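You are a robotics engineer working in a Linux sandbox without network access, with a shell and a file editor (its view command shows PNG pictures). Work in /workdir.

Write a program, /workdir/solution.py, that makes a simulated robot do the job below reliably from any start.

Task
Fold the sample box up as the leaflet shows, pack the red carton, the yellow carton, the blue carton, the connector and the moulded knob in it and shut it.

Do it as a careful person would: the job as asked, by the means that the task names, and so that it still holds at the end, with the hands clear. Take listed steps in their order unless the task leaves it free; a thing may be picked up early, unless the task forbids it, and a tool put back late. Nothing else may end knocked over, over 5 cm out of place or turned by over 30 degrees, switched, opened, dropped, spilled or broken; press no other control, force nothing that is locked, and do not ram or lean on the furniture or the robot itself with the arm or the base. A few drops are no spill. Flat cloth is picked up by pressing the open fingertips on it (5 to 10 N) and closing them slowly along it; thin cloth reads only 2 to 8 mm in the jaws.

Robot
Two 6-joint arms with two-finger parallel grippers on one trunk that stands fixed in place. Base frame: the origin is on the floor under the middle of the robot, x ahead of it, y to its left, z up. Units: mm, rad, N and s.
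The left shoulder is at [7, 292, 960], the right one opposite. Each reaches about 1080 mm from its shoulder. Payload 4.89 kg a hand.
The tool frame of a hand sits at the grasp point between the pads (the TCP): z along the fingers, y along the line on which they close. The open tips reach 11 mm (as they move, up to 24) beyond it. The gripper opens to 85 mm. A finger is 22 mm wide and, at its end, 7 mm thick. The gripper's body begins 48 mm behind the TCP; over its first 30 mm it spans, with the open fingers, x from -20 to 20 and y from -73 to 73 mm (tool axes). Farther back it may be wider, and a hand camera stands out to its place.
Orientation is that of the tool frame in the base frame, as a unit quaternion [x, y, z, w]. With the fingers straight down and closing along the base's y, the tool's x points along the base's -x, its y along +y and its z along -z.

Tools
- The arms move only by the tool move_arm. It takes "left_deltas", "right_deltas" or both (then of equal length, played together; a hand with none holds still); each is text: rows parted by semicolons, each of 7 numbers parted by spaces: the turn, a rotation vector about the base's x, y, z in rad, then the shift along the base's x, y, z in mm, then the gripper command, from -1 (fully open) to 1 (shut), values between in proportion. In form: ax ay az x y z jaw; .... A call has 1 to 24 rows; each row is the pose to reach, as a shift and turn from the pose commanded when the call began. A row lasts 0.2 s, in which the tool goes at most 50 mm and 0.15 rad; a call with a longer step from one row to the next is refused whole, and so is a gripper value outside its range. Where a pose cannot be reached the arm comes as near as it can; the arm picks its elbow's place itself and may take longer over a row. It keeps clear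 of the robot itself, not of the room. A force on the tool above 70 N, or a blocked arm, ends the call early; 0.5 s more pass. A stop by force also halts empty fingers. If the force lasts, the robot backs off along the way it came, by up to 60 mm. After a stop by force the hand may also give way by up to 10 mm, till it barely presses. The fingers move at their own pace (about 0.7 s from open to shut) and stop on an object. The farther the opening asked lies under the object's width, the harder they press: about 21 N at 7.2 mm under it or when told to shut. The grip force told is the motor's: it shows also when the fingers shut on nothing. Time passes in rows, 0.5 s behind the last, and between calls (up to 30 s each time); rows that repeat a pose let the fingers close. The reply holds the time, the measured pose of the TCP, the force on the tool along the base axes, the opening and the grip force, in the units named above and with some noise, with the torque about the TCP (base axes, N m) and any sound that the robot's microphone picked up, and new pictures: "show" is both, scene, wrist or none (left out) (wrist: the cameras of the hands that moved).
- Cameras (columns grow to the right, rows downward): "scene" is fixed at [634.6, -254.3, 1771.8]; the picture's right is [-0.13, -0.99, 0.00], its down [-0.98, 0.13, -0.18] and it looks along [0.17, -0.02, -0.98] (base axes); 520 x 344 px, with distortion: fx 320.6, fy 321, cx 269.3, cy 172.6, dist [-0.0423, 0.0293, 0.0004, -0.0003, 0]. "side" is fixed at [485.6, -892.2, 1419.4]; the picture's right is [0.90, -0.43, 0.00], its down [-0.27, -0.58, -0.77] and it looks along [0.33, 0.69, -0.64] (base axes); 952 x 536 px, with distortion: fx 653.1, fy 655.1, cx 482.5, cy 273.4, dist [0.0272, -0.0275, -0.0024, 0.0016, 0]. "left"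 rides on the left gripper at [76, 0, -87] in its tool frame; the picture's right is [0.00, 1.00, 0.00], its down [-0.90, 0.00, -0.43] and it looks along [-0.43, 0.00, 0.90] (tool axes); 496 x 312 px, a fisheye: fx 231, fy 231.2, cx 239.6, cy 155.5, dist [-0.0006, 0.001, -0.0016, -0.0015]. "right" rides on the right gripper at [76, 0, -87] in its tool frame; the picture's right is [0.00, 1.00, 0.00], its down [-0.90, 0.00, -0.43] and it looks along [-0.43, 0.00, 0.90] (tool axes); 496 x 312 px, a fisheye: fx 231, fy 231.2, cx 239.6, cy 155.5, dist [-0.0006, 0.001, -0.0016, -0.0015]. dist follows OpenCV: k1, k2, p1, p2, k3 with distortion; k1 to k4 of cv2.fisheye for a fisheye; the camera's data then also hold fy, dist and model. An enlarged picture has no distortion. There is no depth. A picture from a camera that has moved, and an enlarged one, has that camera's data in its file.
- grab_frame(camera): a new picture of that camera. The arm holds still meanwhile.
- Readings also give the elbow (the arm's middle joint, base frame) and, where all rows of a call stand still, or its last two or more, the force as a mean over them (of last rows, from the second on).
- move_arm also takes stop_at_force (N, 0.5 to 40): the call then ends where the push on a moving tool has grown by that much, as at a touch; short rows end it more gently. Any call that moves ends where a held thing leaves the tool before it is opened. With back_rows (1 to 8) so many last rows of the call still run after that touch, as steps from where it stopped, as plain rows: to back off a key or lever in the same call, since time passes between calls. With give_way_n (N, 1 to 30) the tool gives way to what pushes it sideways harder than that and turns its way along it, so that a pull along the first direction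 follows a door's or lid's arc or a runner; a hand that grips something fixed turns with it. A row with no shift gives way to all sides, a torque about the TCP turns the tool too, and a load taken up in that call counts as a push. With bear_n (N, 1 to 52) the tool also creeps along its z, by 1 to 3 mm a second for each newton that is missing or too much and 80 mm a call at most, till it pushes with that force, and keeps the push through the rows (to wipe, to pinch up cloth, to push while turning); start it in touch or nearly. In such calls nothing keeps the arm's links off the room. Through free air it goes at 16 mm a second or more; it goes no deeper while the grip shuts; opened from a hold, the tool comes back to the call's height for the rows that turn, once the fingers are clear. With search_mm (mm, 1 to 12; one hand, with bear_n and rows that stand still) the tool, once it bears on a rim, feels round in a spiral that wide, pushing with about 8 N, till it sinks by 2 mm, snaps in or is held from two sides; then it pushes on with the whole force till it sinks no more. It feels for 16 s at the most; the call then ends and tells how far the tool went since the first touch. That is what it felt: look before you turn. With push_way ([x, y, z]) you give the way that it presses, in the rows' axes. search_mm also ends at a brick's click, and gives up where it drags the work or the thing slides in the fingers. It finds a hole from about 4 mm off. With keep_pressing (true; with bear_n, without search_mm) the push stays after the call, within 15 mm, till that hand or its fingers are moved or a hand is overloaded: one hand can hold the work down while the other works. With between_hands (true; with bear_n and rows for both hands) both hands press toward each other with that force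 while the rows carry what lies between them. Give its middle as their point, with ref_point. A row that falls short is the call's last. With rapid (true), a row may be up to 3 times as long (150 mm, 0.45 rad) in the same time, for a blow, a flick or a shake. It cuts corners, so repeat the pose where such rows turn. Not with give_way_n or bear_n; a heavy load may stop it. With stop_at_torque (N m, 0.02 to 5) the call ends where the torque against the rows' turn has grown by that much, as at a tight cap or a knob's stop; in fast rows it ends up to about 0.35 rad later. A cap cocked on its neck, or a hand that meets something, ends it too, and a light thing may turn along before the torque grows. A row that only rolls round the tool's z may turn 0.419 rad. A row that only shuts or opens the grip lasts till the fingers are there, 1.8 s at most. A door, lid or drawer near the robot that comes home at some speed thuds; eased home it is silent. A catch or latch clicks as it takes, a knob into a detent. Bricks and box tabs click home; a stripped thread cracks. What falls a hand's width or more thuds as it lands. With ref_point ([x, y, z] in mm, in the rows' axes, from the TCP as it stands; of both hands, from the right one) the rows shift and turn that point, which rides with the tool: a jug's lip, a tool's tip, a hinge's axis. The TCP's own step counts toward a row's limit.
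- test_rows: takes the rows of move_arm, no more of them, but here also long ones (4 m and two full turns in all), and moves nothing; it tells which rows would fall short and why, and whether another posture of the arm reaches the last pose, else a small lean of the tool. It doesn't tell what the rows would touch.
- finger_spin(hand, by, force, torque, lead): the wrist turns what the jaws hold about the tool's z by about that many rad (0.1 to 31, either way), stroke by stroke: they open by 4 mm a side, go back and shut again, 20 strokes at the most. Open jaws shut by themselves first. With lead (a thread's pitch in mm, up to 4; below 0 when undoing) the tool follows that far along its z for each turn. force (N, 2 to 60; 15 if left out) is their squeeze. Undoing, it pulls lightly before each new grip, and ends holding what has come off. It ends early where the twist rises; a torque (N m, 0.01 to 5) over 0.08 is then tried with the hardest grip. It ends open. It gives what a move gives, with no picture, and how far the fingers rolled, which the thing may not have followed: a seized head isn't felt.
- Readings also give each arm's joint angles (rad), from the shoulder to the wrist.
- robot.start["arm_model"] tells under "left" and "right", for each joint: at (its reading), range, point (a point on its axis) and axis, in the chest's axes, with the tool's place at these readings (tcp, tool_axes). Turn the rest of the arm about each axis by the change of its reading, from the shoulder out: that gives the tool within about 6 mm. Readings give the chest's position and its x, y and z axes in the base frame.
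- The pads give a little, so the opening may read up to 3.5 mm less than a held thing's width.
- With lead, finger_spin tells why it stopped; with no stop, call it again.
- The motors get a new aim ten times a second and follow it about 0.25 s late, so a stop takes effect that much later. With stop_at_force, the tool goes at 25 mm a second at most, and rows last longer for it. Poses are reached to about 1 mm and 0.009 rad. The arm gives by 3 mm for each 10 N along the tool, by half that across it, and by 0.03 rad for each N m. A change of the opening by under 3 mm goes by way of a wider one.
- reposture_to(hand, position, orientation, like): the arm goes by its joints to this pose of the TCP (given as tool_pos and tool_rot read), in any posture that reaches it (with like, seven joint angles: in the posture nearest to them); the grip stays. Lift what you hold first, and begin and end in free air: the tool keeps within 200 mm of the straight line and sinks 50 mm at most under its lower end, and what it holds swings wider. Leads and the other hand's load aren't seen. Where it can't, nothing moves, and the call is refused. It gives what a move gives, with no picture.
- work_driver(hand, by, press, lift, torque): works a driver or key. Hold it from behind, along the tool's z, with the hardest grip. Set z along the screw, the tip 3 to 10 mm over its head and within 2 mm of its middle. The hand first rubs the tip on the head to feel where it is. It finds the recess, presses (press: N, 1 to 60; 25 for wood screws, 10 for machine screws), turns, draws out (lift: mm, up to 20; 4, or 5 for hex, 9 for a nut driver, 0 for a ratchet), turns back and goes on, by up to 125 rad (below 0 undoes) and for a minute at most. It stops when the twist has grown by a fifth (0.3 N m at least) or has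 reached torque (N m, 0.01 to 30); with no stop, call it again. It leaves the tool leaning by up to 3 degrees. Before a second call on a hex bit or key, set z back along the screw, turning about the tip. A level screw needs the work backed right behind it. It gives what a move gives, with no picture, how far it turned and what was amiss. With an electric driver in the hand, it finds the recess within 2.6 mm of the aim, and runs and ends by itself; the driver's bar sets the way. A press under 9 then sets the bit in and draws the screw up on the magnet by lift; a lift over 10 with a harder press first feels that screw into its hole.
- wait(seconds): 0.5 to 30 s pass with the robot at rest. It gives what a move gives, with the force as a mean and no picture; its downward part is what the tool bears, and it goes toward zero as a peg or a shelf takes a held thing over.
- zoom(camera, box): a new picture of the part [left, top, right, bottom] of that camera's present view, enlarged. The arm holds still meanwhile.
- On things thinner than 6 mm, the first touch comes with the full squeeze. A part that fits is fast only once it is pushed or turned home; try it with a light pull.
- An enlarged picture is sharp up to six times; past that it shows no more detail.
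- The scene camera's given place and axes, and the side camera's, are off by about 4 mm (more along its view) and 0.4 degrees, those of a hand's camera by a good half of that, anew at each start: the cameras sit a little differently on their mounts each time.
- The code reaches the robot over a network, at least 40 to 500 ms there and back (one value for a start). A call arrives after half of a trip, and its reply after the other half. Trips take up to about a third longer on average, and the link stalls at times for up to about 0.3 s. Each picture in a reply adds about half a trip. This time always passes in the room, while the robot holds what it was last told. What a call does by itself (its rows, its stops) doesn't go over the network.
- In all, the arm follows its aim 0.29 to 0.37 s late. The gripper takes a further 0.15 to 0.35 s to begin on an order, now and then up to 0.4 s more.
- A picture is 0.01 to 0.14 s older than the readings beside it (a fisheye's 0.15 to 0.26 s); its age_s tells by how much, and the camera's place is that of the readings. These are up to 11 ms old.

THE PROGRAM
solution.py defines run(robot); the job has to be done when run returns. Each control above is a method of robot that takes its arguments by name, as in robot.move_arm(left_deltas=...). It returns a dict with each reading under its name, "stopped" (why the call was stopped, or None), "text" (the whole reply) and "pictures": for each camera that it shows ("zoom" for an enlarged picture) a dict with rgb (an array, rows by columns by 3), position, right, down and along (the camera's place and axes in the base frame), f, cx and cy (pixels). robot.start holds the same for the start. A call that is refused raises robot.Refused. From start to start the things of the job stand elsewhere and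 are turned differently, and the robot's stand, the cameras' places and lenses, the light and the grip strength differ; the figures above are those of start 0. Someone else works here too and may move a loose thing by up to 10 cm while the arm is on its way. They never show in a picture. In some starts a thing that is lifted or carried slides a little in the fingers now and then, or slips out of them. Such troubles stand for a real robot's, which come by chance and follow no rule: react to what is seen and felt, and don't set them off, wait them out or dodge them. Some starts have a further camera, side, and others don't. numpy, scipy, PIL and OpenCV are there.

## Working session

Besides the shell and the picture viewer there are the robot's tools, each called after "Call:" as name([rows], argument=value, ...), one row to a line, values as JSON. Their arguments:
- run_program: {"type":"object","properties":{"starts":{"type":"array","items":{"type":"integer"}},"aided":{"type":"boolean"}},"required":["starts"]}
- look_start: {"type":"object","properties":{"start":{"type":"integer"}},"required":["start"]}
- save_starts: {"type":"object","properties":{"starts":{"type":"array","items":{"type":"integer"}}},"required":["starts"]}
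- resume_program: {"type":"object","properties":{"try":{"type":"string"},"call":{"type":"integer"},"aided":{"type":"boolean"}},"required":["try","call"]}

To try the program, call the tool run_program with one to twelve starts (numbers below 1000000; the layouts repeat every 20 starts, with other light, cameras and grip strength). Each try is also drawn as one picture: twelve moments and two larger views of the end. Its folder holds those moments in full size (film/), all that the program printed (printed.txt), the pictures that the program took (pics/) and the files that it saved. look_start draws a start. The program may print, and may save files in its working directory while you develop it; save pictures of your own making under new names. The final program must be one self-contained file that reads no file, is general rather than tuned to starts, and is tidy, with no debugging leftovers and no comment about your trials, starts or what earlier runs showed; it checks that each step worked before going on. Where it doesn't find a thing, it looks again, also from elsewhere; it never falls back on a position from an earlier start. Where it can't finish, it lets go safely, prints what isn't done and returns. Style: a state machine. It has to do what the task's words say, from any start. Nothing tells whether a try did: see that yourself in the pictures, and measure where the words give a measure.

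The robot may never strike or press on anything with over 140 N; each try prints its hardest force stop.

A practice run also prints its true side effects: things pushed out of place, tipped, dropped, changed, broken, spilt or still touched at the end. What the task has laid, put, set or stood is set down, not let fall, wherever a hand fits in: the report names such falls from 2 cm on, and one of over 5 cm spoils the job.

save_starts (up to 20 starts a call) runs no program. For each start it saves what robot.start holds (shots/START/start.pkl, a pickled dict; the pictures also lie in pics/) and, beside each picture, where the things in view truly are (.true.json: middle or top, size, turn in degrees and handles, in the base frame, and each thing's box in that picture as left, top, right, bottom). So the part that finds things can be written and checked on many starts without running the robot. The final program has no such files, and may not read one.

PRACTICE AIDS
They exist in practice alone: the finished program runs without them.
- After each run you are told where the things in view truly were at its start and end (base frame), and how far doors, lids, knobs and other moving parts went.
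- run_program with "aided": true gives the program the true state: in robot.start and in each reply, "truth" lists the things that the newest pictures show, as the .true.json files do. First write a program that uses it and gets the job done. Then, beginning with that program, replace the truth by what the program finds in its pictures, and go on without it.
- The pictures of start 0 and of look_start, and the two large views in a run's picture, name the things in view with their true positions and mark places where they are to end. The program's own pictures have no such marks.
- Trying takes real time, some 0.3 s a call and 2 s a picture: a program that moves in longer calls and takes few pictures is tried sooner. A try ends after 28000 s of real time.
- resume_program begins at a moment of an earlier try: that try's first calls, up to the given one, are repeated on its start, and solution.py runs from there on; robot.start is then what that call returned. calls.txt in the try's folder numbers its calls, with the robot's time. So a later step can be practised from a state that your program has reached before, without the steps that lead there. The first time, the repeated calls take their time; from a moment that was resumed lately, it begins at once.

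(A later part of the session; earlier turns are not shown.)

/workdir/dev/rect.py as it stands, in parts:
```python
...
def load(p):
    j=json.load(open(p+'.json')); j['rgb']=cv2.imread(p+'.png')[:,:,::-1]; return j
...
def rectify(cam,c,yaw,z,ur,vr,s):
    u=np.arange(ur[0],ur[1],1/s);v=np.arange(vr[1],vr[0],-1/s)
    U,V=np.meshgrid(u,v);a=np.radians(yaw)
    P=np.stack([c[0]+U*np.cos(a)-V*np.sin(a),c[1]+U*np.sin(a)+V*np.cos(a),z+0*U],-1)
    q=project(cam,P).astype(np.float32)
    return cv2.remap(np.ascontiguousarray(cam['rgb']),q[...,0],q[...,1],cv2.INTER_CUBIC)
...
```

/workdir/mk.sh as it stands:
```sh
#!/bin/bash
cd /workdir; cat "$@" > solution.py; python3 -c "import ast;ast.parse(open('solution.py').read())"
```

```bash
cd /workdir; for d in $(ls -d runs/*|tail -3); do echo $d; grep '^##' $d/log.txt; done
```

```text
runs/016_start28
## f 344.5 1797966460.1952264
## right side 45 3.7 7 -36
## press ang 0.1 w85.8 g1 F(3 45) T0.31 I(-36.6 1.9) O(49.1 -1.1) box[0. 0.] 
## squeeze ang 0.1 w79.7 g28 F(8 46) T0.45 I(-36.3 2.7) O(43.4 0.2) box[2. 1.] 
## 22 ang 11.1 w86.2 g27 F(8 45) T-1.53 I(-44.6 -2.2) O(40.9 8.4) box[2. 1.] 
## 40 ang 1.8 w75.8 g18 F(7 20) T-0.92 I(-27.3 -19.0) O(44.9 4.1) box[-10.   0.] 
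## free ang 1.5 w87.9 g16 F(5 60) T-0.30 I(-28.9 -7.3) O(59.0 -8.3) box[-10.   1.] 
## free ang 1.3 w60.6 g0 F(-0 0) T-0.03 I(-15.9 4.3) O(44.7 4.4) box[-14.   1.] stopped in row 3 (right hand): the held thing left the tool;
## off [0. 0. 0.]
## left side 35 2.2 8 -36
## press ang 0.2 w86.7 g11 F(-3 34) T-0.34 I(-38.6 1.5) O(48.0 -1.3) box[-1.  1.] 
## squeeze ang 0.3 w77.6 g24 F(7 37) T-0.45 I(-37.0 2.3) O(40.6 0.5) box[-5.  2.] 
## 22 ang 0.3 w76.3 g13 F(6 19) T0.39 I(-30.9 -11.2) O(44.2 2.4) box[3. 2.] 
## 40 ang 0.2 w72.0 g18 F(10 28) T-1.36 I(-24.3 -18.7) O(44.3 3.3) box[11.  2.] 
## free ang -0.0 w87.9 g4 F(5 38) T-0.35 I(-25.8 -17.9) O(62.1 -17.9) box[10.  3.] 
## free ang 0.0 w62.7 g0 F(-0 1) T-0.00 I(-17.2 1.6) O(45.5 1.9) box[16.  1.] stopped in row 3 (right hand): the held thing left the tool;
## off [0. 0. 0.]
## right lid wing 35 3.0 6 -39
## press ang 0.6 w85.2 g19 F(5 30) T0.34 I(-44.1 1.0) O(41.1 -1.2) box[3. 1.] 
## squeeze ang 0.1 w73.6 g25 F(10 44) T0.50 I(-40.0 2.0) O(33.6 0.7) box[4. 1.] 
## 22 ang 0.0 w70.5 g15 F(13 24) T0.80 I(-32.0 -9.2) O(37.6 2.0) box[2. 1.] 
## 40 ang 0.0 w66.2 g3 F(1 4) T0.00 I(-26.9 -16.7) O(36.4 2.9) box[-5. -0.] stopped in row 3 (right hand): the held thing left the tool;
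## free ang 0.7 w77.8 g1 F(0 2) T-0.06 I(-27.1 2.7) O(50.7 2.4) box[-6. -1.] 
## free ang 0.7 w60.5 g0 F(0 -0) T0.00 I(-25.6 74.0) O(34.9 73.7) box[-6. -1.] 
## off [ 0.5 -1.5 -6.3]
## ['sample box', 'red carton', 'sample box inside', 'yellow carton', 'blue carton', 'connector', 'moulded knob', 'sample box left front ear', 'sample box right front ear', 'sample box left side', 'sample box inner wall', 'sample box wall top', 'sample box front wall', 'sample box right side', 'sample box left back ear', 'black thumb nut', 'sample box right back ear', 'sample box back wall', 'sample box right lid wing', 'sample box lid', 'sample box left lid wing', 'sample box lid flap', 'box leaflet'] 83.08109307289124
runs/016_start48
## f 399.7 1797966460.4224901
## right side 45 3.7 7 -36
## press ang 0.1 w86.2 g1 F(4 45) T0.26 I(-36.6 2.3) O(49.5 -0.7) box[0. 0.] 
## squeeze ang 0.1 w85.6 g23 F(6 41) T0.64 I(-37.4 1.7) O(48.2 -0.3) box[0. 0.] 
## 22 ang 11.1 w85.6 g20 F(11 46) T-1.55 I(-44.6 -2.3) O(40.3 8.1) box[4. 1.] 
## 40 ang 28.7 w84.7 g19 F(15 48) T-1.10 I(-43.6 -5.1) O(37.2 20.5) box[3. 1.] 
## free ang 1.7 w87.2 g12 F(0 44) T-0.17 I(-41.3 -1.0) O(45.9 -1.4) box[3. 1.] 
## free ang 7.7 w59.7 g0 F(1 0) T-0.01 I(-28.7 12.1) O(31.0 12.0) box[-1. -0.] stopped in row 3 (right hand): the held thing left the tool;
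## off [0. 0. 0.]
## left side 35 2.2 8 -36
## press ang 0.1 w85.8 g6 F(-1 34) T-0.35 I(-37.0 1.7) O(48.8 -1.1) box[0. 0.] 
## squeeze ang 0.1 w78.3 g21 F(3 36) T-0.25 I(-36.9 2.2) O(41.4 0.1) box[-3.  1.] 
## 22 ang 12.0 w86.1 g20 F(-1 32) T-1.31 I(-45.2 -2.0) O(40.2 9.0) box[-3.  1.] 
## 40 ang -0.0 w73.1 g8 F(1 16) T-0.10 I(-29.3 -17.9) O(39.8 5.9) box[7. 1.] 
## free ang 3.5 w88.0 g8 F(2 51) T-0.36 I(-30.5 -6.0) O(57.5 -6.4) box[6. 2.] 
## free ang 3.1 w59.6 g0 F(-1 1) T0.04 I(-19.6 8.8) O(40.0 9.1) box[11.  1.] stopped in row 3 (right hand): the held thing left the tool;
## off [0. 0. 0.]
## right lid wing 35 3.0 6 -39
## press ang 0.1 w88.2 g19 F(2 32) T0.16 I(-44.1 0.2) O(44.1 -2.4) box[-0.  1.] 
## squeeze ang 0.1 w87.0 g20 F(5 33) T0.58 I(-44.7 -0.2) O(42.3 -1.8) box[-0.  1.] 
## 22 ang 6.6 w84.8 g19 F(8 34) T-1.04 I(-50.1 -4.1) O(34.2 4.7) box[4. 2.] 
## 40 ang -0.0 w79.2 g10 F(8 17) T0.36 I(-37.4 -19.6) O(38.4 3.3) box[-2.  1.] 
## free ang -0.0 w80.8 g4 F(-3 9) T-0.00 I(-36.0 -10.0) O(44.0 1.7) box[-2.  2.] stopped in row 5 (right hand): the held thing left the tool;
## free ang 0.0 w60.1 g0 F(0 -0) T0.01 I(-32.4 74.6) O(27.7 75.0) box[-3.  2.] 
## off [-0.3 -0.2 -5.2]
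## ['sample box', 'red carton', 'sample box inside', 'yellow carton', 'blue carton', 'connector', 'moulded knob', 'sample box right front ear', 'sample box inner wall', 'sample box right side', 'sample box wall top', 'sample box front wall', 'sample box right back ear', 'sample box left front ear', 'sample box back wall', 'sample box left side', 'sample box right lid wing', 'sample box lid', 'sample box left back ear', 'sample box left lid wing', 'sample box lid flap', 'box leaflet'] 74.10898494720459
runs/016_start8
## f 296.5 1797966459.757881
## right side 45 3.7 7 -36
## press ang 0.0 w85.9 g3 F(4 46) T0.39 I(-37.9 1.8) O(47.9 -0.8) box[0. 0.] 
## squeeze ang 0.1 w76.9 g31 F(8 45) T0.24 I(-37.1 2.2) O(39.8 -0.1) box[3. 0.] 
## 22 ang 0.0 w75.8 g12 F(8 25) T0.80 I(-29.5 -11.9) O(44.9 2.4) box[-4.  1.] 
## 40 ang 0.1 w71.8 g12 F(12 38) T0.05 I(-23.3 -18.2) O(45.1 3.6) box[-11.   1.] 
## free ang 0.0 w86.1 g0 F(-0 7) T-0.10 I(-24.1 -8.1) O(61.8 -2.8) box[-14.   2.] stopped in row 5 (right hand): the force on the tool passed 
## free ang 0.0 w59.9 g0 F(0 -1) T0.02 I(-19.3 78.3) O(40.6 78.4) box[-15.   3.] 
## off [-0.7 -1.3 -1.6]
## left side 35 2.2 8 -36
## press ang 0.3 w86.4 g14 F(-3 35) T-0.34 I(-35.5 1.7) O(50.9 -1.1) box[0. 0.] 
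## squeeze ang 0.6 w73.6 g20 F(5 34) T-0.18 I(-33.0 2.4) O(40.6 0.5) box[-4.  1.] 
## 22 ang 0.2 w73.6 g11 F(5 18) T0.40 I(-28.8 -10.3) O(43.7 2.4) box[2. 1.] 
## 40 ang -0.0 w69.1 g9 F(10 28) T-0.79 I(-21.0 -18.2) O(44.6 3.4) box[9. 1.] 
## free ang 0.0 w88.1 g6 F(6 28) T-0.30 I(-22.8 -21.0) O(65.3 -21.4) box[11.  3.] 
## free ang -0.0 w62.5 g0 F(1 1) T-0.01 I(-13.6 1.3) O(48.9 1.3) box[16.  0.] stopped in row 3 (right hand): the held thing left the tool;
## off [0. 0. 0.]
## right lid wing 35 3.0 6 -39
## press ang -0.2 w82.0 g19 F(7 33) T0.27 I(-53.3 2.8) O(28.6 0.7) box[9. 6.] 
## squeeze ang -0.2 w68.8 g16 F(9 38) T0.99 I(-46.5 3.0) O(22.3 2.5) box[8. 6.] 
## 22 ang -0.0 w69.9 g10 F(1 24) T0.58 I(-52.7 -6.3) O(16.4 4.0) box[9. 6.] 
## 40 ang -0.0 w66.9 g11 F(7 27) T0.82 I(-48.4 -14.7) O(15.5 5.3) box[8. 6.] 
## free ang 0.1 w85.0 g6 F(0 13) T-0.25 I(-56.3 -21.6) O(28.7 -22.4) box[8. 6.] 
## free ang 0.0 w62.6 g0 F(1 6) T-0.00 I(-47.8 0.3) O(14.8 0.1) box[8. 6.] stopped in row 3 (right hand): the held thing left the tool;
## off [0. 0. 0.]
## ['sample box', 'red carton', 'sample box inside', 'yellow carton', 'blue carton', 'connector', 'moulded knob', 'sample box left front ear', 'sample box right front ear', 'sample box left side', 'sample box inner wall', 'sample box wall top', 'sample box right side', 'sample box front wall', 'sample box right back ear', 'sample box left back ear', 'sample box back wall', 'sample box right lid wing', 'sample box lid', 'sample box left lid wing', 'sample box lid flap', 'box leaflet'] 77.80064392089844
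```

```bash
cd /workdir
cat dev/table.py
```

```text
import sys,pickle,json,glob,numpy as np,cv2
sys.path.insert(0,'dev'); from rect import *
ims=[]
for s in (0,2,9,14,18,3):
    d=pickle.load(open(f'shots/{s}/start.pkl','rb'))
    im=rectify(d['pictures']['scene'],(0,0),-90,740,(-800,700),(200,1300),0.34).copy()
    for y in range(-600,801,200):
        x=int((800-y)*.34); im[::3,x]=(255,0,0); cv2.putText(im,str(y),(x,10),0,0.35,(255,255,0))
    for X in range(400,1300,200):
        y=int((1300-X)*.34); im[y,::3]=(255,0,0); cv2.putText(im,str(X),(0,y),0,0.35,(255,255,0))
    for by in (420,-420): cv2.circle(im,(int((800-by)*.34),int((1300-60)*.34)),int(905*.34),(0,255,0))
    cv2.putText(im,str(s),(450,360),0,0.7,(255,255,255)); ims.append(im)
cv2.imwrite('pics/tables.png',np.vstack([np.hstack(ims[:3]),np.hstack(ims[3:])])[:,:,::-1])
```

View /workdir/pics/tables.png

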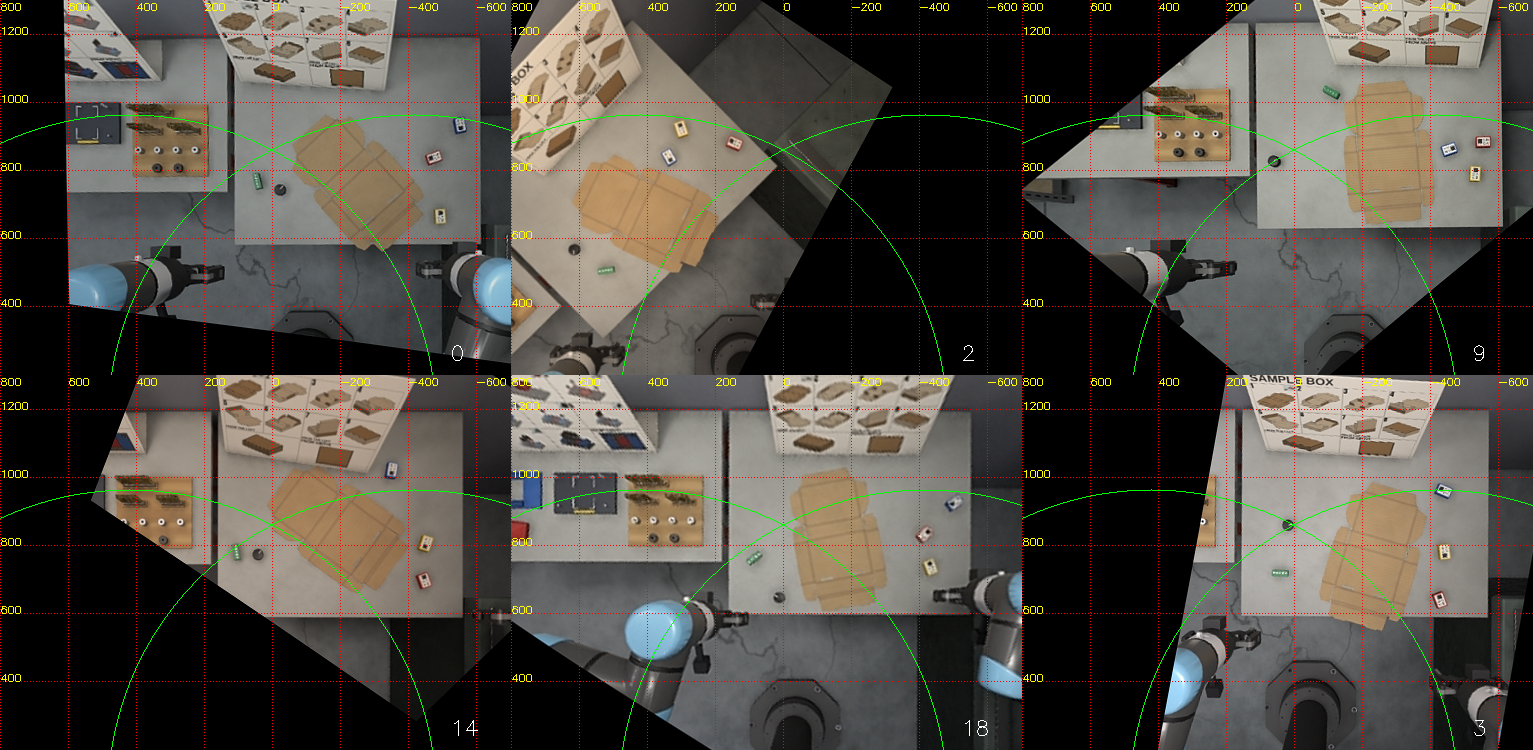

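```bash
cd /workdir; cat > dev/edge.py <<'E'
import sys,pickle,numpy as np,cv2
sys.path.insert(0,'dev'); from rect import *
for s in range(20):
    if s==2: continue
    d=pickle.load(open(f'shots/{s}/start.pkl','rb'))
    im=rectify(d['pictures']['scene'],(0,0),-90,740,(-100,500),(520,700),1).astype(float).mean(2)
    g=np.median(im[:-4]-im[4:],1); i=g.argmax()
    print(s,700-i-2,round(g[i]),end=' | ')
E
python3 dev/edge.py
python3 - <<'E'
import pickle,numpy as np
d=pickle.load(open('/workdir/shots/8/start.pkl','rb'))
print(d.keys()); print(d['arm_model']['right']); print(d['right_tool_pos'],d['left_tool_pos'])
E
```

```text
0 582 55 | 1 593 68 | 3 591 38 | 4 584 55 | 5 590 68 | 6 585 79 | 7 598 84 | 8 591 69 | 9 632 78 | 10 637 49 | 11 590 69 | 12 594 83 | 13 592 40 | 14 588 82 | 15 590 55 | 16 601 78 | 17 590 73 | 18 597 62 | 19 595 60 | dict_keys(['stopped', 'text', 't', 'left_tool_pos', 'left_tool_rot', 'left_wrist_force', 'left_torque', 'left_gripper_width', 'left_grip_force', 'left_joint angles', 'left_elbow', 'right_tool_pos', 'right_tool_rot', 'right_wrist_force', 'right_torque', 'right_gripper_width', 'right_grip_force', 'right_joint angles', 'right_elbow', 'chest position', 'chest axes', 'pictures', 'arm_model'])
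{'at': [-0.41626, 0.15341, 0.0, 1.67621, 1.82998, 1.57062, -0.41556], 'range': [[-2.96706, 2.96706], [-1.65806, 1.95477], [0.0, 0.0], [0.03491, 2.86234], [-1.15192, 4.76475], [-2.96706, 2.96706], [-3.05433, 3.05433]], 'point': [[60.0, -420.0, 0.0], [115.8, -293.8, 0.0], [115.8, -293.8, 0.0], [122.2, -439.9, 420.0], [468.8, -593.1, 319.7], [520.2, -476.9, 319.7], [611.7, -517.3, 219.7]], 'axis': [[0.0, 0.0, 1.0], [0.4043, 0.9146, 0.0], [0.0, 0.0, 0.0], [0.4043, 0.9146, 0.0], [-0.4043, -0.9146, 0.0], [-0.9146, 0.4043, -0.0003], [0.0004, 0.0, -1.0]], 'slides': [False, False, False, False, False, False, False], 'tcp': [611.7, -517.3, 77.7], 'tool_axes': [[-1.0, 0.0005, -0.0004], [0.0005, 1.0, 0.0], [0.0004, 0.0, -1.0]]}
[611.5, -517.5, 1037.7] [557.9, 54.0, 1048.2]
```

```bash
cd /workdir; mkdir -p src; cat > src/motion.py <<'E'
import numpy as np
import cv2
from scipy import ndimage, optimize
from scipy.spatial.transform import Rotation

UP = np.array([0.0, 0.0, 1.0])
HANDS = ('left', 'right')
OTHER = {'left': 'right', 'right': 'left'}


class Failed(Exception):
    """A step could not be done."""


def unit(v):
    v = np.asarray(v, float)
    return v / np.linalg.norm(v)


def turn(axis, degrees):
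    return Rotation.from_rotvec(unit(axis) * np.radians(degrees)).as_matrix()


def wrap(degrees, period=360):
    return (degrees + period / 2) % period - period / 2


def heading(v):
    return np.degrees(np.arctan2(v[1], v[0]))


def planar(degrees):
    return np.array([np.cos(np.radians(degrees)), np.sin(np.radians(degrees))])


def tip_length(width):
    """How far the fingertips reach beyond the TCP at this opening."""
    return float(np.interp(width, [0, 10, 20, 40, 60, 75, 85], [24, 24, 23.7, 22, 18.5, 14.5, 11]))


class Frame:
    """A frame on the table top: u and v lie in it, z is the height over it."""

    def __init__(self, origin, yaw):
        self.origin, self.yaw, self.R = np.array(origin, float), yaw, turn(UP, yaw)

    def point(self, u, v, z=0.0):
        return self.origin + self.way(u, v, z)

    def way(self, u, v, z=0.0):
        return self.R @ np.array([u, v, z], float)

    def local(self, p):
        return (np.asarray(p, float) - self.origin) @ self.R


class Pose:
    """A hand's pose: the middle between its fingertips, the way its camera faces while it is upright,
    the lean of its body (a level vector, in degrees), its opening and the opening asked of it."""

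    def __init__(self, tip, facing, lean=(0, 0, 0), width=0.0, asked=None):
        self.tip, self.facing, self.lean = np.array(tip, float), facing, np.array(lean, float)
        self.width, self.asked = width, width if asked is None else asked

    @classmethod
    def measured(cls, tcp, R, width):
        body = -R[:, 2]
        level = body * [1, 1, 0]
        lean = level / max(np.linalg.norm(level), 1e-9) * np.degrees(np.arccos(np.clip(body[2], -1, 1)))
        tilt = Rotation.from_rotvec(np.radians(np.cross(UP, lean))).as_matrix()
        return cls(tcp + R[:, 2] * tip_length(width), heading(tilt.T @ R[:, 0]), lean, width)

    @property
    def R(self):
        x = np.array([*planar(self.facing), 0])
        tilt = Rotation.from_rotvec(np.radians(np.cross(UP, self.lean))).as_matrix()
        return tilt @ np.stack([x, np.cross(-UP, x), -UP], 1)

    @property
    def tcp(self):
        return self.tip - self.R[:, 2] * tip_length(self.width)

    def but(self, **changes):
        values = dict(tip=self.tip, facing=self.facing, lean=self.lean, width=self.width)
        if 'width' not in changes:
            values['asked'] = self.asked
        return Pose(**{**values, **changes})

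    def shifted(self, by):
        return self.but(tip=self.tip + by)


class Arms:
    """Moves the two hands through lists of poses and keeps the newest readings."""

    def __init__(self, robot):
        self.robot, self.reading = robot, dict(robot.start)
        chest, axes = np.array(robot.start['chest position']), np.array(robot.start['chest axes'])
        self.base = {h: chest + robot.start['arm_model'][h]['point'][0] @ axes for h in HANDS} \
            if 'arm_model' in robot.start else {'left': np.array([60, 420, 960.]), 'right': np.array([60, -420, 960.])}
        self.aim = {}
        for hand in HANDS:
            width = self.width(hand)
            self.aim[hand] = self.pose(hand, 0.0 if width < 3 else min(width, 85.0))

    def call(self, name, **arguments):
        reply = getattr(self.robot, name)(**arguments)
        self.reading.update(reply)
        return reply

    def width(self, hand):
        return self.reading[hand + '_gripper_width']

    def force(self, hand):
        return np.array(self.reading[hand + '_wrist_force'], float)

    def pose(self, hand, width=None):
        R = Rotation.from_quat(self.reading[hand + '_tool_rot']).as_matrix()
        width = self.aim[hand].width if width is None else width
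        return Pose.measured(np.array(self.reading[hand + '_tool_pos'], float), R, width)

    def settle(self, *hands):
        """Takes the measured pose as the commanded one; right when the hand bears no load."""
        for hand in hands:
            self.aim[hand] = self.pose(hand).but(asked=self.aim[hand].asked)

    def roll(self, hand, pose):
        """The wrist's roll: zero when the camera faces the arm's own base."""
        return wrap(pose.facing - heading(self.base[hand] - pose.tip))

    def reach(self, hand, pose):
        """The distance of the wrist from the shoulder."""
        return np.linalg.norm(pose.tcp - 242 * pose.R[:, 2] - self.base[hand])

    def rows_between(self, hand, a, b, step):
        swing = wrap(heading(self.base[hand] - b.tip) - heading(self.base[hand] - a.tip))
        spin = self.roll(hand, b) - self.roll(hand, a) + swing
        angle = np.radians(np.hypot(spin, np.linalg.norm(b.lean - a.lean)) * 1.1)
        n = max(1, int(np.ceil(max(np.linalg.norm(b.tcp - a.tcp) / step, angle / 0.145))))
        mix = lambda p, q, k: p + (q - p) * k / n
        return [Pose(mix(a.tip, b.tip, k), mix(a.facing, a.facing + spin, k), mix(a.lean, b.lean, k),
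                     mix(a.width, b.width, k), b.asked) for k in range(1, n + 1)]

    def move(self, paths, step=44.0, **options):
        """Runs each hand through its poses; returns why the motion was stopped, or None."""
        rows = {}
        for hand, poses in paths.items():
            rows[hand] = []
            for a, b in zip([self.aim[hand]] + poses, poses):
                rows[hand] += self.rows_between(hand, a, b, step)
        count = max(len(r) for r in rows.values())
        for first in range(0, count, 24):
            batch = {h: [r[min(k, len(r) - 1)] for k in range(first, min(count, first + 24))]
                     for h, r in rows.items()}
            deltas = {h + '_deltas': '; '.join(self.row(h, p) for p in r) for h, r in batch.items()}
            stopped = self.call('move_arm', **deltas, **options)['stopped']
            self.aim.update({h: r[-1] for h, r in batch.items()})
            if stopped:
                self.settle(*paths)
                return stopped
        return None

    def row(self, hand, pose):
        start = self.aim[hand]
        jaw = np.clip(1 - 2 * pose.asked / 85, -1, 1)
        values = [*Rotation.from_matrix(pose.R @ start.R.T).as_rotvec(), *(pose.tcp - start.tcp), jaw]
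        return ' '.join('%.5f' % x for x in values)
E
cat > dev/dbg.py <<'E'

# ---- development only
np.set_printoptions(precision=1,suppress=True,linewidth=200)
LOG=open('log.txt','w')
def log(*a):
    print(*a,file=LOG); LOG.flush()
TRUTH={}; COUNT=[0]
def note(r):
    for t in r.get('truth') or []: TRUTH[t['name']]=t
_call=Arms.call
def _logged(s,name,**k):
    r=_call(s,name,**k); COUNT[0]+=1; note(r)
    if 't' in r:
        hs=[h for h in HANDS if h+'_deltas' in k] or HANDS
        extra=[l for l in r['text'].split('\n') if not l.startswith(('t:','left_','right_','chest','left joints','right joints','stopped in'))]
        log(COUNT[0],name[:4],'t',r['t'],*[f"{h[0]} p{s.pose(h).tip} F{s.force(h)} w{s.width(h)} q6 {np.degrees(r[h+'_joint angles'][6]):.0f}" for h in hs],(r['stopped'] or '')[:150],*extra)
    return r
Arms.call=_logged
def true_box():
    t=TRUTH['sample box']; return Frame([*t['centre'][:2],740],t['yaw'])
SHORT={'left side':'Ls','right side':'Rs','left front ear':'LF','right front ear':'RF','left back ear':'LB','right back ear':'RB','front wall':'fw','wall top':'wt','inner wall':'iw','back wall':'bw','lid':'lid','lid flap':'tk','left lid wing':'Lw','right lid wing':'Rw'}
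def angles():
    return ' '.join('%s%.0f'%(v,TRUTH['sample box '+k]['now']) for k,v in SHORT.items() if abs(TRUTH.get('sample box '+k,{}).get('now',0))>2)
def status(A,tag):
    t=TRUTH['sample box']
    log('##',COUNT[0],'t%.0f'%A.reading['t'],tag,'|',angles(),'| box',t['centre'],t['yaw'],t['tilt'],*[f"{h[0]}F{true_box().R.T@A.force(h)}" for h in HANDS],(A.reading['stopped'] or '')[:130])
def dproject(cam,P):
    d=np.asarray(P,float)-np.array(cam['position'])
    return np.array([cam['f']*(d@cam['right'])/(d@cam['along'])+cam['cx'],cam['f']*(d@cam['down'])/(d@cam['along'])+cam['cy']])
CAMS={}
def snap(A,P,size,cam='side'):
    if not CAMS: CAMS.update(A.robot.start['pictures'])
    if cam not in CAMS:
        try: CAMS[cam]=A.call('grab_frame',camera=cam)['pictures'][cam]
        except Exception: return
    c=CAMS[cam]; q=dproject(c,P); d=np.linalg.norm(np.array(c['position'])-P); hh=size/d*c['f']/2
    H,W=c['rgb'].shape[:2]; ww=hh*W/H
    A.call('zoom',camera=cam,box=[int(max(0,q[0]-ww)),int(max(0,q[1]-hh)),int(min(W,q[0]+ww)),int(min(H,q[1]+hh))])
E
cat > dev/ops.py <<'E'

FINGER=np.array([(y*s,-z) for z in np.arange(0,60,1.0) for s in (1,-1) for y in [np.interp(z,[0,6.9,7,30,52,60],[7,7,13,15,33,39])]])
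def touch(hinge,angle,length,radius,lean):
    """tip place (out, up) at which the shut finger touches a flap from outside"""
    e=planar(angle); n=planar(angle+90)
    q=FINGER[:,:1]*planar(-lean)-FINGER[:,1:]*planar(90-lean)
    over=q[radius+q@e<=length]
    return np.array(hinge)+radius*e-(1.5+(over@n).max())*n
def high(p,z=130): return p.but(tip=[*p.tip[:2],740+z])
def travel(A,goals,**k):
    return A.move({h:[high(A.aim[h],max(130,A.aim[h].tip[2]-740)),high(P[0])]+P for h,P in goals.items()},**k)
def hold(A,h,force=35):
    A.move({h:[A.aim[h]]*6},bear_n=force,keep_pressing=True,push_way=[0,0,-1])
def lift(A,*hands):
    A.move({h:[high(A.aim[h])] for h in hands}); A.settle(*hands)
def sweep_path(H,out,L,top,facing,lean=45):
    P=lambda q:Pose(H+out*q[0]+UP*q[1],facing,out*lean)
    arc=[touch((0,1.5),a,L,L-np.interp(a,[0,45,130],[8,11,12]),lean) for a in np.linspace(0,top,int(top/10)+1)]
    low=arc[0][1]-4
    return [P((L+20,40)),P((L+20,low))],[P((arc[0][0],low))]+[P(q) for q in arc],[P(arc[-1]+planar(top-90)*20+[0,5]),P((arc[-1][0]+30,70))]
E
cat > dev/e9.py <<'E'
def run(robot):
    A=Arms(robot); note(robot.start); XF=591
    B=true_box(); goal=Frame([XF+15,-170,740],-90)
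    for k in range(3):
        B=true_box()
        if np.linalg.norm(B.origin-goal.origin)<8 and abs(B.yaw-goal.yaw)<2: break
        P=lambda F:Pose(F.point(0,60,4),F.yaw-90,width=50)
        travel(A,{'right':[P(B).shifted(UP*5)]}); A.settle('right')
        A.move({'right':[P(B)]*3+[P(goal),P(goal)]},step=15,bear_n=12,push_way=[0,0,-1])
        A.move({'right':[A.aim['right'].shifted(UP*30)]}); A.settle('right'); status(A,'drag')
    B=true_box(); back=B.yaw-90
    def holder(s): return Pose(B.point(-25*s,32,9),back,B.way(-25*s,0))
    def ears(h,s):
        for e in (-1,1):
            t=planar(77); H=B.point(s*(86.5+22*t[0]/t[1]),e*60.7,0); a,b=B.way(0,e),B.way(-s,0)
            def P(ang,gap=0):
                c,sn=planar(ang); sup=13*abs(c)+14*abs(sn)+1.5+gap
                return Pose(H+(a*c+b*sn)*30-(b*c-a*sn)*sup+UP*18,heading(B.way(s,0)))
            A.move({h:[high(A.aim[h],70),high(P(0,12),70),P(0,12)]})
            A.move({h:[P(x) for x in np.linspace(0,133,11)]+[P(133)]*12}); status(A,'ear held')
            A.move({h:[P(110),P(70),high(P(70),70)]}); status(A,'ear free')
    for h,s in (('right',1),('left',-1)):
        pre,arc,post=sweep_path(B.point(86.5*s,-47),B.way(s,0),41.5,130,back)
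        travel(A,{OTHER[h]:[holder(s)],h:pre[:1]}); hold(A,OTHER[h]); A.settle(h)
        A.move({h:pre[1:]+arc}); status(A,'side top')
        A.call('wait',seconds=5); status(A,'side held')
        if s==1: snap(A,B.point(0,0,30),300)
        A.move({h:post}); status(A,'side free')
        if s==-1: ears(h,s)
        lift(A,*HANDS)
    travel(A,{'left':[holder(1)],'right':[Pose(B.point(120,-90,70),B.yaw)]}); hold(A,'left'); A.settle('right')
    ears('right',1)
    snap(A,B.point(0,0,30),300)
E
./mk.sh src/motion.py dev/dbg.py dev/ops.py dev/e9.py; cat > lg.sh <<'E'
#!/bin/bash
cd /workdir; for d in $(ls -dt runs/*|head -${1:-1}|sort); do echo $d; grep '^##' $d/log.txt; done; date
E
chmod +x lg.sh
```

```text
(no output)
```

Call:
run_program(starts=[8], aided=true)

```text
start 8: the program ran to its end; ended at 99 s after 34 calls; force stops 0; side effects: sb box is still touched; picture: runs/017_start8/film.png
truly, at the start (base frame, mm): sample box middle [744.0, -184.0, 741.0], turned -94.0 degrees; red carton middle [942.0, -517.0, 748.0], turned -93.0 degrees; sample box inside top [745.0, -184.0, 743.0], turned -94.0 degrees; yellow carton middle [650.0, -349.0, 748.0], turned -66.0 degrees; blue carton middle [853.0, -366.0, 748.0], turned -17.0 degrees; connector middle [943.0, -33.0, 748.0], turned 4.0 degrees; moulded knob middle [761.0, 34.0, 748.0], turned 83.0 degrees; sample box left front ear middle [665.0, -71.0, 741.0], turned to -0.0 degrees (shut 90.0, open 0.0); sample box right front ear middle [650.0, -285.0, 741.0], turned to -0.0 degrees (shut 90.0, open 0.0); sample box left side middle [752.0, -77.0, 741.0], turned to 0.0 degrees (shut 90.0, open 0.0); sample box inner wall middle [612.0, -175.0, 741.0], turned to 0.0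 degrees (shut 90.0, open 0.0); sample box wall top middle [635.0, -176.0, 741.0], turned to -0.0 degrees (shut 90.0, open 0.0); sample box right side middle [736.0, -291.0, 741.0], turned to 0.0 degrees (shut 90.0, open 0.0); sample box front wall middle [659.0, -178.0, 741.0], turned to -0.0 degrees (shut 90.0, open 0.0); sample box right back ear middle [820.0, -297.0, 741.0], turned to 0.0 degrees (shut 90.0, open 0.0); sample box left back ear middle [835.0, -84.0, 741.0], turned to 0.0 degrees (shut 90.0, open 0.0)
truly, at the end (base frame, mm): sample box middle [612.0, -174.0, 741.0], turned -90.0 degrees; red carton middle [942.0, -517.0, 748.0], turned -93.0 degrees; sample box inside top [613.0, -174.0, 743.0], turned -90.0 degrees; yellow carton middle [650.0, -349.0, 748.0], turned -66.0 degrees; blue carton middle [853.0, -366.0, 748.0], turned -17.0 degrees; connector middle [943.0, -33.0, 748.0], turned 4.0 degrees; moulded knob middle [761.0, 34.0, 748.0], turned 83.0 degrees; sample box left back ear middle [681.0, -101.0, 768.0], turned to 67.9 degrees (shut 90.0, open 0.0); sample box left side middle [612.0, -81.0, 761.0], turned to 70.3 degrees (shut 90.0, open 0.0); sample box right back ear middle [680.0, -246.0, 768.0], turned to 70.9 degrees (shut 90.0, open 0.0); sample box back wall middle [696.0, -174.0, 741.0], turned to 0.2 degrees (shut 90.0, open 0.0); sample box left front ear middle [541.0, -102.0, 768.0], turned to 66.3 degrees (shut 90.0, open 0.0); sample box right side middle [611.0, -267.0, 761.0], turned to 71.2 degrees (shut 90.0, open 0.0); sample box front wall middle [527.0, -174.0, 741.0], turned to -0.2 degrees (shut 90.0, open 0.0); sample box right lid wing middle [778.0, -272.0, 742.0], turned to 0.1 degrees (shut 90.0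, open 0.0); sample box lid middle [776.0, -175.0, 742.0], turned to -0.1 degrees (shut 90.0, open 0.0)
truly, parts that move: sample box left front ear turns from 90 (shut) to 0 (open) degrees: -0 at the start, -0 to 120.4 on the way, 66.3 at the end; sample box right front ear turns from 90 (shut) to 0 (open) degrees: -0 at the start, -0 to 118.9 on the way, 65.4 at the end; sample box left side turns from 90 (shut) to 0 (open) degrees: 0 at the start, 0 to 125.6 on the way, 70.3 at the end; sample box inner wall turns from 90 (shut) to 0 (open) degrees: 0 at the start, 0 to 0 on the way, -0 at the end; sample box wall top turns from 90 (shut) to 0 (open) degrees: -0 at the start, -0.1 to -0 on the way, -0.1 at the end; sample box right side turns from 90 (shut) to 0 (open) degrees: 0 at the start, 0 to 128.8 on the way, 71.2 at the end; sample box front wall turns from 90 (shut) to 0 (open) degrees: -0 at the start, -0.2 to -0 on the way, -0.2 at the end; sample box right back ear turns from 90 (shut) to 0 (open) degrees: 0 at the start, 0 to 128.4 on the way, 70.9 at the end
```

```bash
cd /workdir; ./lg.sh
```

```text
runs/017_start8
## 3 t8 drag |  | box [615.0, -173.0, 741.0] -91.0 0 lF[ 0.7 -0.4 -0.2] rF[ 0.2 -0.1 -0.2] stopped in row 1 (right hand): the held thing left the tool; the commanded pose is now the measured one
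## 6 t14 drag |  | box [608.0, -172.0, 741.0] -91.0 0 lF[-0.1  0.6 -1. ] rF[ 0.2  0.2 -0.6] 
## 9 t23 side top | Rs128 | box [609.0, -173.0, 741.0] -91.0 0 lF[-4.7 -5.7 34. ] rF[2.2 2.  3. ] 
## 10 t29 side held | Rs129 | box [609.0, -173.0, 741.0] -91.0 0 lF[-5.6 -4.7 34.9] rF[2.4 1.8 1.4] 
## 12 t31 side free | Rs75 | box [609.0, -173.0, 741.0] -91.0 0 lF[-3.  -5.3 35.3] rF[ 0.2 -0.9  0. ] 
## 16 t42 side top | Ls126 Rs75 | box [609.0, -172.0, 741.0] -90.0 0 lF[-2.8 -1.2  0.2] rF[ 0.2 -4.5 34.3] 
## 17 t48 side held | Ls126 Rs75 | box [610.0, -173.0, 741.0] -90.0 0 lF[-1.8  0.7  3.2] rF[ 0.8 -3.5 34.6] 
## 18 t50 side free | Ls73 Rs75 | box [610.0, -173.0, 741.0] -90.0 0 lF[0.6 0.4 0. ] rF[-0.1 -4.2 34. ] 
## 20 t60 ear held | Ls76 Rs75 LF120 | box [610.0, -173.0, 741.0] -90.0 0 lF[ 0.3 -0.6 -0.5] rF[ 0.1 -2.7 34.4] 
## 21 t62 ear free | Ls70 Rs75 LF66 | box [610.0, -173.0, 741.0] -90.0 0 lF[0.5 0.3 0.2] rF[-0.6 -3.9 33.7] 
## 23 t70 ear held | Ls75 Rs75 LF66 LB123 | box [610.0, -173.0, 741.0] -90.0 0 lF[-0.1  0.8  0.2] rF[ 0.8 -2.4 34.4] 
## 24 t72 ear free | Ls70 Rs75 LF66 LB68 | box [610.0, -173.0, 741.0] -90.0 0 lF[-0.4 -0.3 -0.2] rF[ 0.5 -1.5 34. ] 
## 29 t88 ear held | Ls70 Rs79 LF66 RF119 LB68 | box [611.0, -174.0, 741.0] -90.0 0 lF[-2.5 -4.3 35.5] rF[-0.3  0.2  0.7] 
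## 30 t90 ear free | Ls70 Rs73 LF66 RF65 LB68 | box [611.0, -174.0, 741.0] -90.0 0 lF[-2.9 -4.  34. ] rF[ 0.1 -0.6  0.7] 
## 32 t97 ear held | Ls70 Rs76 LF66 RF65 LB68 RB128 | box [611.0, -174.0, 741.0] -90.0 0 lF[-1.5 -4.4 34.8] rF[-0.1  0.6 -0.2] 
## 33 t99 ear free | Ls70 Rs71 LF66 RF65 LB68 RB71 | box [612.0, -174.0, 741.0] -90.0 0 lF[-1.4 -2.8 34. ] rF[ 0.4 -0.4  0.3] 
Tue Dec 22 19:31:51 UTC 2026
```

```bash
cd /workdir; ls runs/017_start8/pics; tail -5 runs/017_start8/calls.txt | cut -c1-200
```

```text
000_left.json
000_left.png
000_right.json
000_right.png
000_scene.json
000_scene.png
000_side.json
000_side.png
015_zoom.json
015_zoom.png
048_zoom.json
048_zoom.png
30 89.5 s move_arm
31 91.9 s move_arm
32 97.4 s move_arm
33 99.1 s move_arm
34 99.2 s zoom
```

View /workdir/runs/017_start8/film.png

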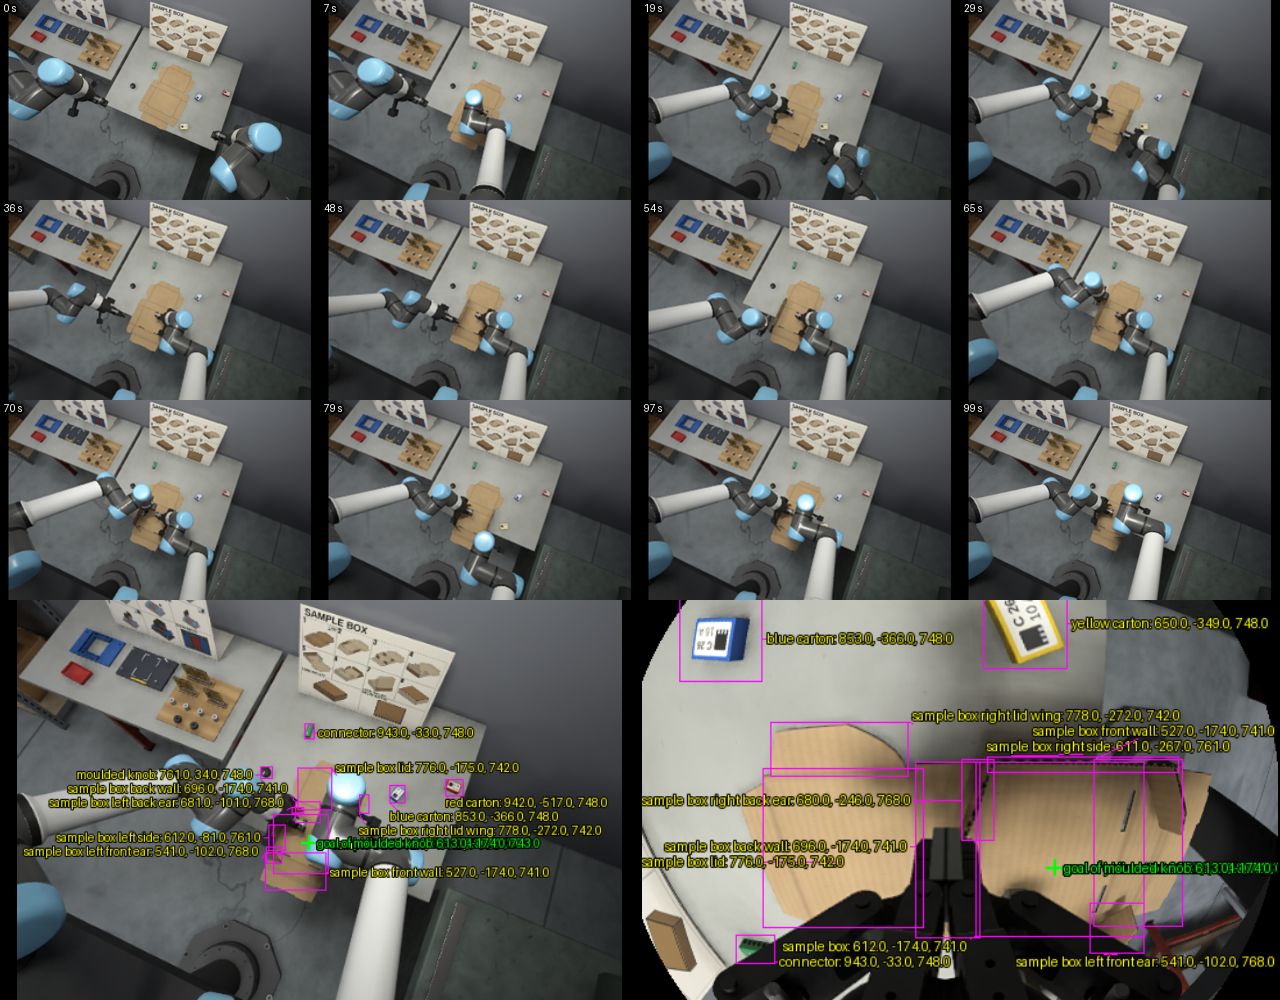

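```bash
cd /workdir
cat > dev/e10.py <<'E'
def run(robot):
    A=Arms(robot); note(robot.start); B=true_box(); h='right'
    out=B.way(0,-1); H=B.point(35,-64); facing=heading(B.way(1,0))
    P=lambda q,lean=0,w=0,asked=None:Pose(H+out*q[0]+UP*q[1],facing,out*lean,w,asked)
    up=[(touch((0,1.5),a,86,np.interp(a,[0,45],[78,76]),l),l) for a,l in zip(np.linspace(0,90,11),np.linspace(45,30,11))]
    low=up[0][0][1]-4
    travel(A,{h:[P((110,40),45)]}); A.settle(h)
    A.move({h:[P((110,low),45),P((up[0][0][0],low),45)]+[P(*x) for x in up]}); status(A,'up90')
    for rng in ((10,20,30,40),(50,60,70,80,90)):
        A.move({h:[P(touch((0,42.5),90+a,45,35,l),l) for a in rng for l in [np.interp(a,[0,70],[30,0])]]},step=8); status(A,'roll %d'%rng[-1])
    snap(A,B.point(0,-40,30),260)
    def pinch(a,margin,under=0):
        c=np.array([-6.7,42.5])+28*planar(90+a)-1.5*planar(180+a); w=1.5+margin-c[0]
        return P((c[0]+w/2,c[1]),0,w,w-under)
    A.move({h:[pinch(90,8)]*3}); status(A,'open')
    for rng in (((100,6),(112,3),(125,1)),((135,0),(145,0),(155,0)),((165,0),(180,0))):
        A.move({h:[pinch(*x) for x in rng]},step=4); status(A,'pinch %d w%.1f g%.0f'%(rng[-1][0],A.width(h),A.reading[h+'_grip_force']))
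    A.move({h:[pinch(180,0,9)]*4}); status(A,'shut w%.1f'%A.width(h))
    A.move({h:[pinch(180,0).but(width=30)]*3}); status(A,'opened w%.1f'%A.width(h))
    lift(A,h); status(A,'lifted')
    snap(A,B.point(0,-40,30),260)
    A.call('grab_frame',camera='right')
E
./mk.sh src/motion.py dev/dbg.py dev/ops.py dev/e10.py
```

```text
(no output)
```

Call:
resume_program(try="017_start8", call=33, aided=true)

```text
start 8: the program ran to its end; ended at 120 s after 15 calls; force stops 0; side effects: sb box is still touched; picture: runs/018_start8/film.png
truly, at the start (base frame, mm): sample box middle [744.0, -184.0, 741.0], turned -94.0 degrees; red carton middle [942.0, -517.0, 748.0], turned -93.0 degrees; sample box inside top [745.0, -184.0, 743.0], turned -94.0 degrees; yellow carton middle [650.0, -349.0, 748.0], turned -66.0 degrees; blue carton middle [853.0, -366.0, 748.0], turned -17.0 degrees; connector middle [943.0, -33.0, 748.0], turned 4.0 degrees; moulded knob middle [761.0, 34.0, 748.0], turned 83.0 degrees; sample box left front ear middle [665.0, -71.0, 741.0], turned to -0.0 degrees (shut 90.0, open 0.0); sample box right front ear middle [650.0, -285.0, 741.0], turned to -0.0 degrees (shut 90.0, open 0.0); sample box left side middle [752.0, -77.0, 741.0], turned to 0.0 degrees (shut 90.0, open 0.0); sample box inner wall middle [612.0, -175.0, 741.0], turned to 0.0 degrees (shut 90.0, open 0.0); sample box wall top middle [635.0, -176.0, 741.0], turned to -0.0 degrees (shut 90.0, open 0.0); sample box right side middle [736.0, -291.0, 741.0], turned to 0.0 degrees (shut 90.0, open 0.0); sample box front wall middle [659.0, -178.0, 741.0], turned to -0.0 degrees (shut 90.0, open 0.0); sample box right back ear middle [820.0, -297.0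, 741.0], turned to 0.0 degrees (shut 90.0, open 0.0); sample box left back ear middle [835.0, -84.0, 741.0], turned to 0.0 degrees (shut 90.0, open 0.0)
truly, at the end (base frame, mm): sample box middle [616.0, -174.0, 741.0], turned -89.0 degrees; red carton middle [942.0, -517.0, 748.0], turned -93.0 degrees; sample box inside top [618.0, -174.0, 743.0], turned -89.0 degrees; yellow carton middle [650.0, -349.0, 748.0], turned -66.0 degrees; blue carton middle [853.0, -366.0, 748.0], turned -17.0 degrees; connector middle [943.0, -33.0, 748.0], turned 4.0 degrees; moulded knob middle [761.0, 34.0, 748.0], turned 83.0 degrees; sample box left back ear middle [684.0, -100.0, 768.0], turned to 67.8 degrees (shut 90.0, open 0.0); sample box left side middle [615.0, -81.0, 761.0], turned to 70.3 degrees (shut 90.0, open 0.0); sample box back wall middle [701.0, -173.0, 741.0], turned to 0.2 degrees (shut 90.0, open 0.0); sample box inner wall middle [484.0, -177.0, 742.0], turned to 0.1 degrees (shut 90.0, open 0.0); sample box wall top middle [508.0, -176.0, 742.0], turned to -0.2 degrees (shut 90.0, open 0.0); sample box left front ear middle [544.0, -104.0, 768.0], turned to 66.2 degrees (shut 90.0, open 0.0); sample box right back ear middle [686.0, -245.0, 768.0], turned to 70.9 degrees (shut 90.0, open 0.0); sample box front wall middle [531.0, -176.0, 742.0], turned to 0.9 degrees (shut 90.0, open 0.0); sample box right front ear middle [546.0, -246.0, 768.0], turned to 65.3 degrees (shut 90.0, open 0.0)
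truly, parts that move: sample box left front ear turns from 90 (shut) to 0 (open) degrees: -0 at the start, -0 to 120.4 on the way, 66.2 at the end; sample box right front ear turns from 90 (shut) to 0 (open) degrees: -0 at the start, -0 to 118.9 on the way, 65.3 at the end; sample box left side turns from 90 (shut) to 0 (open) degrees: 0 at the start, 0 to 125.6 on the way, 70.3 at the end; sample box inner wall turns from 90 (shut) to 0 (open) degrees: 0 at the start, -5.3 to 0.1 on the way, 0.1 at the end; sample box wall top turns from 90 (shut) to 0 (open) degrees: -0 at the start, -6.6 to -0 on the way, -0.2 at the end; sample box right side turns from 90 (shut) to 0 (open) degrees: 0 at the start, 0 to 128.8 on the way, 71.2 at the end; sample box front wall turns from 90 (shut) to 0 (open) degrees: -0 at the start, -28.7 to 0.9 on the way, 0.9 at the end; sample box right back ear turns from 90 (shut) to 0 (open) degrees: 0 at the start, 0 to 128.4 on the way, 70.9 at the end
```

```bash
cd /workdir; ./lg.sh; d=$(ls -dt runs/*|head -1); grep -i -E 'click|sound|heard' $d/log.txt; ls $d/pics
```

```text
runs/018_start8
## 2 t104 up90 | Ls70 Rs71 LF66 RF65 LB68 RB71 | box [612.0, -174.0, 741.0] -90.0 0 lF[-1.6 -2.9 34. ] rF[-0.1  0.1  0.6] 
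## 3 t106 roll 40 | Ls70 Rs71 LF66 RF65 LB68 RB71 fw-3 | box [614.0, -174.0, 741.0] -90.0 0 lF[-1.4  1.8 32.8] rF[  3.3 -13.2  -0.4] 
## 4 t108 roll 90 | Ls70 Rs71 LF66 RF65 LB68 RB71 fw-24 wt-6 iw-4 | box [615.0, -174.0, 741.0] -90.0 0 lF[-2.2  4.6 35.3] rF[-1.  -0.5  2.7] 
## 7 t110 open | Ls70 Rs71 LF66 RF65 LB68 RB71 fw-20 wt-5 iw-4 | box [615.0, -174.0, 741.0] -90.0 0 lF[-2.8  3.7 34.9] rF[ 0.5 -0.3  1.1] 
## 8 t112 pinch 125 w32.7 g0 | Ls70 Rs71 LF66 RF65 LB68 RB71 fw-29 wt-7 iw-5 | box [615.0, -174.0, 741.0] -90.0 0 lF[-1.7  4.6 34.1] rF[-0.3  0.   2.2] 
## 9 t114 pinch 155 w21.6 g0 | Ls70 Rs71 LF66 RF65 LB68 RB71 fw-28 wt-6 iw-5 | box [615.0, -174.0, 741.0] -89.0 0 lF[-2.2  3.4 35.5] rF[-0.2 -0.3  1.7] 
## 10 t115 pinch 180 w9.6 g0 | Ls70 Rs71 LF66 RF65 LB68 RB71 fw-13 | box [615.0, -174.0, 741.0] -89.0 0 lF[-2.2  3.5 34. ] rF[-0.8  0.5 -0.2] 
## 11 t117 shut w0.0 | Ls70 Rs71 LF66 RF65 LB68 RB71 fw-13 | box [615.0, -174.0, 741.0] -89.0 0 lF[-2.6  3.6 34.9] rF[ 0.4 -0.3 -0.2] 
## 12 t118 opened w28.6 | Ls70 Rs71 LF66 RF65 LB68 RB71 fw-14 | box [615.0, -174.0, 741.0] -89.0 0 lF[-1.6  4.7 35.1] rF[  2.6 -12.1  -2.6] 
## 13 t120 lifted | Ls70 Rs71 LF66 RF65 LB68 RB71 | box [616.0, -174.0, 741.0] -89.0 0 lF[-0.6  6.9 34.5] rF[0.6 0.4 0.5] 
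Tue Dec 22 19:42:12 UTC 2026
054_side.json
054_side.png
055_zoom.json
055_zoom.png
065_zoom.json
065_zoom.png
066_right.json
066_right.png
```

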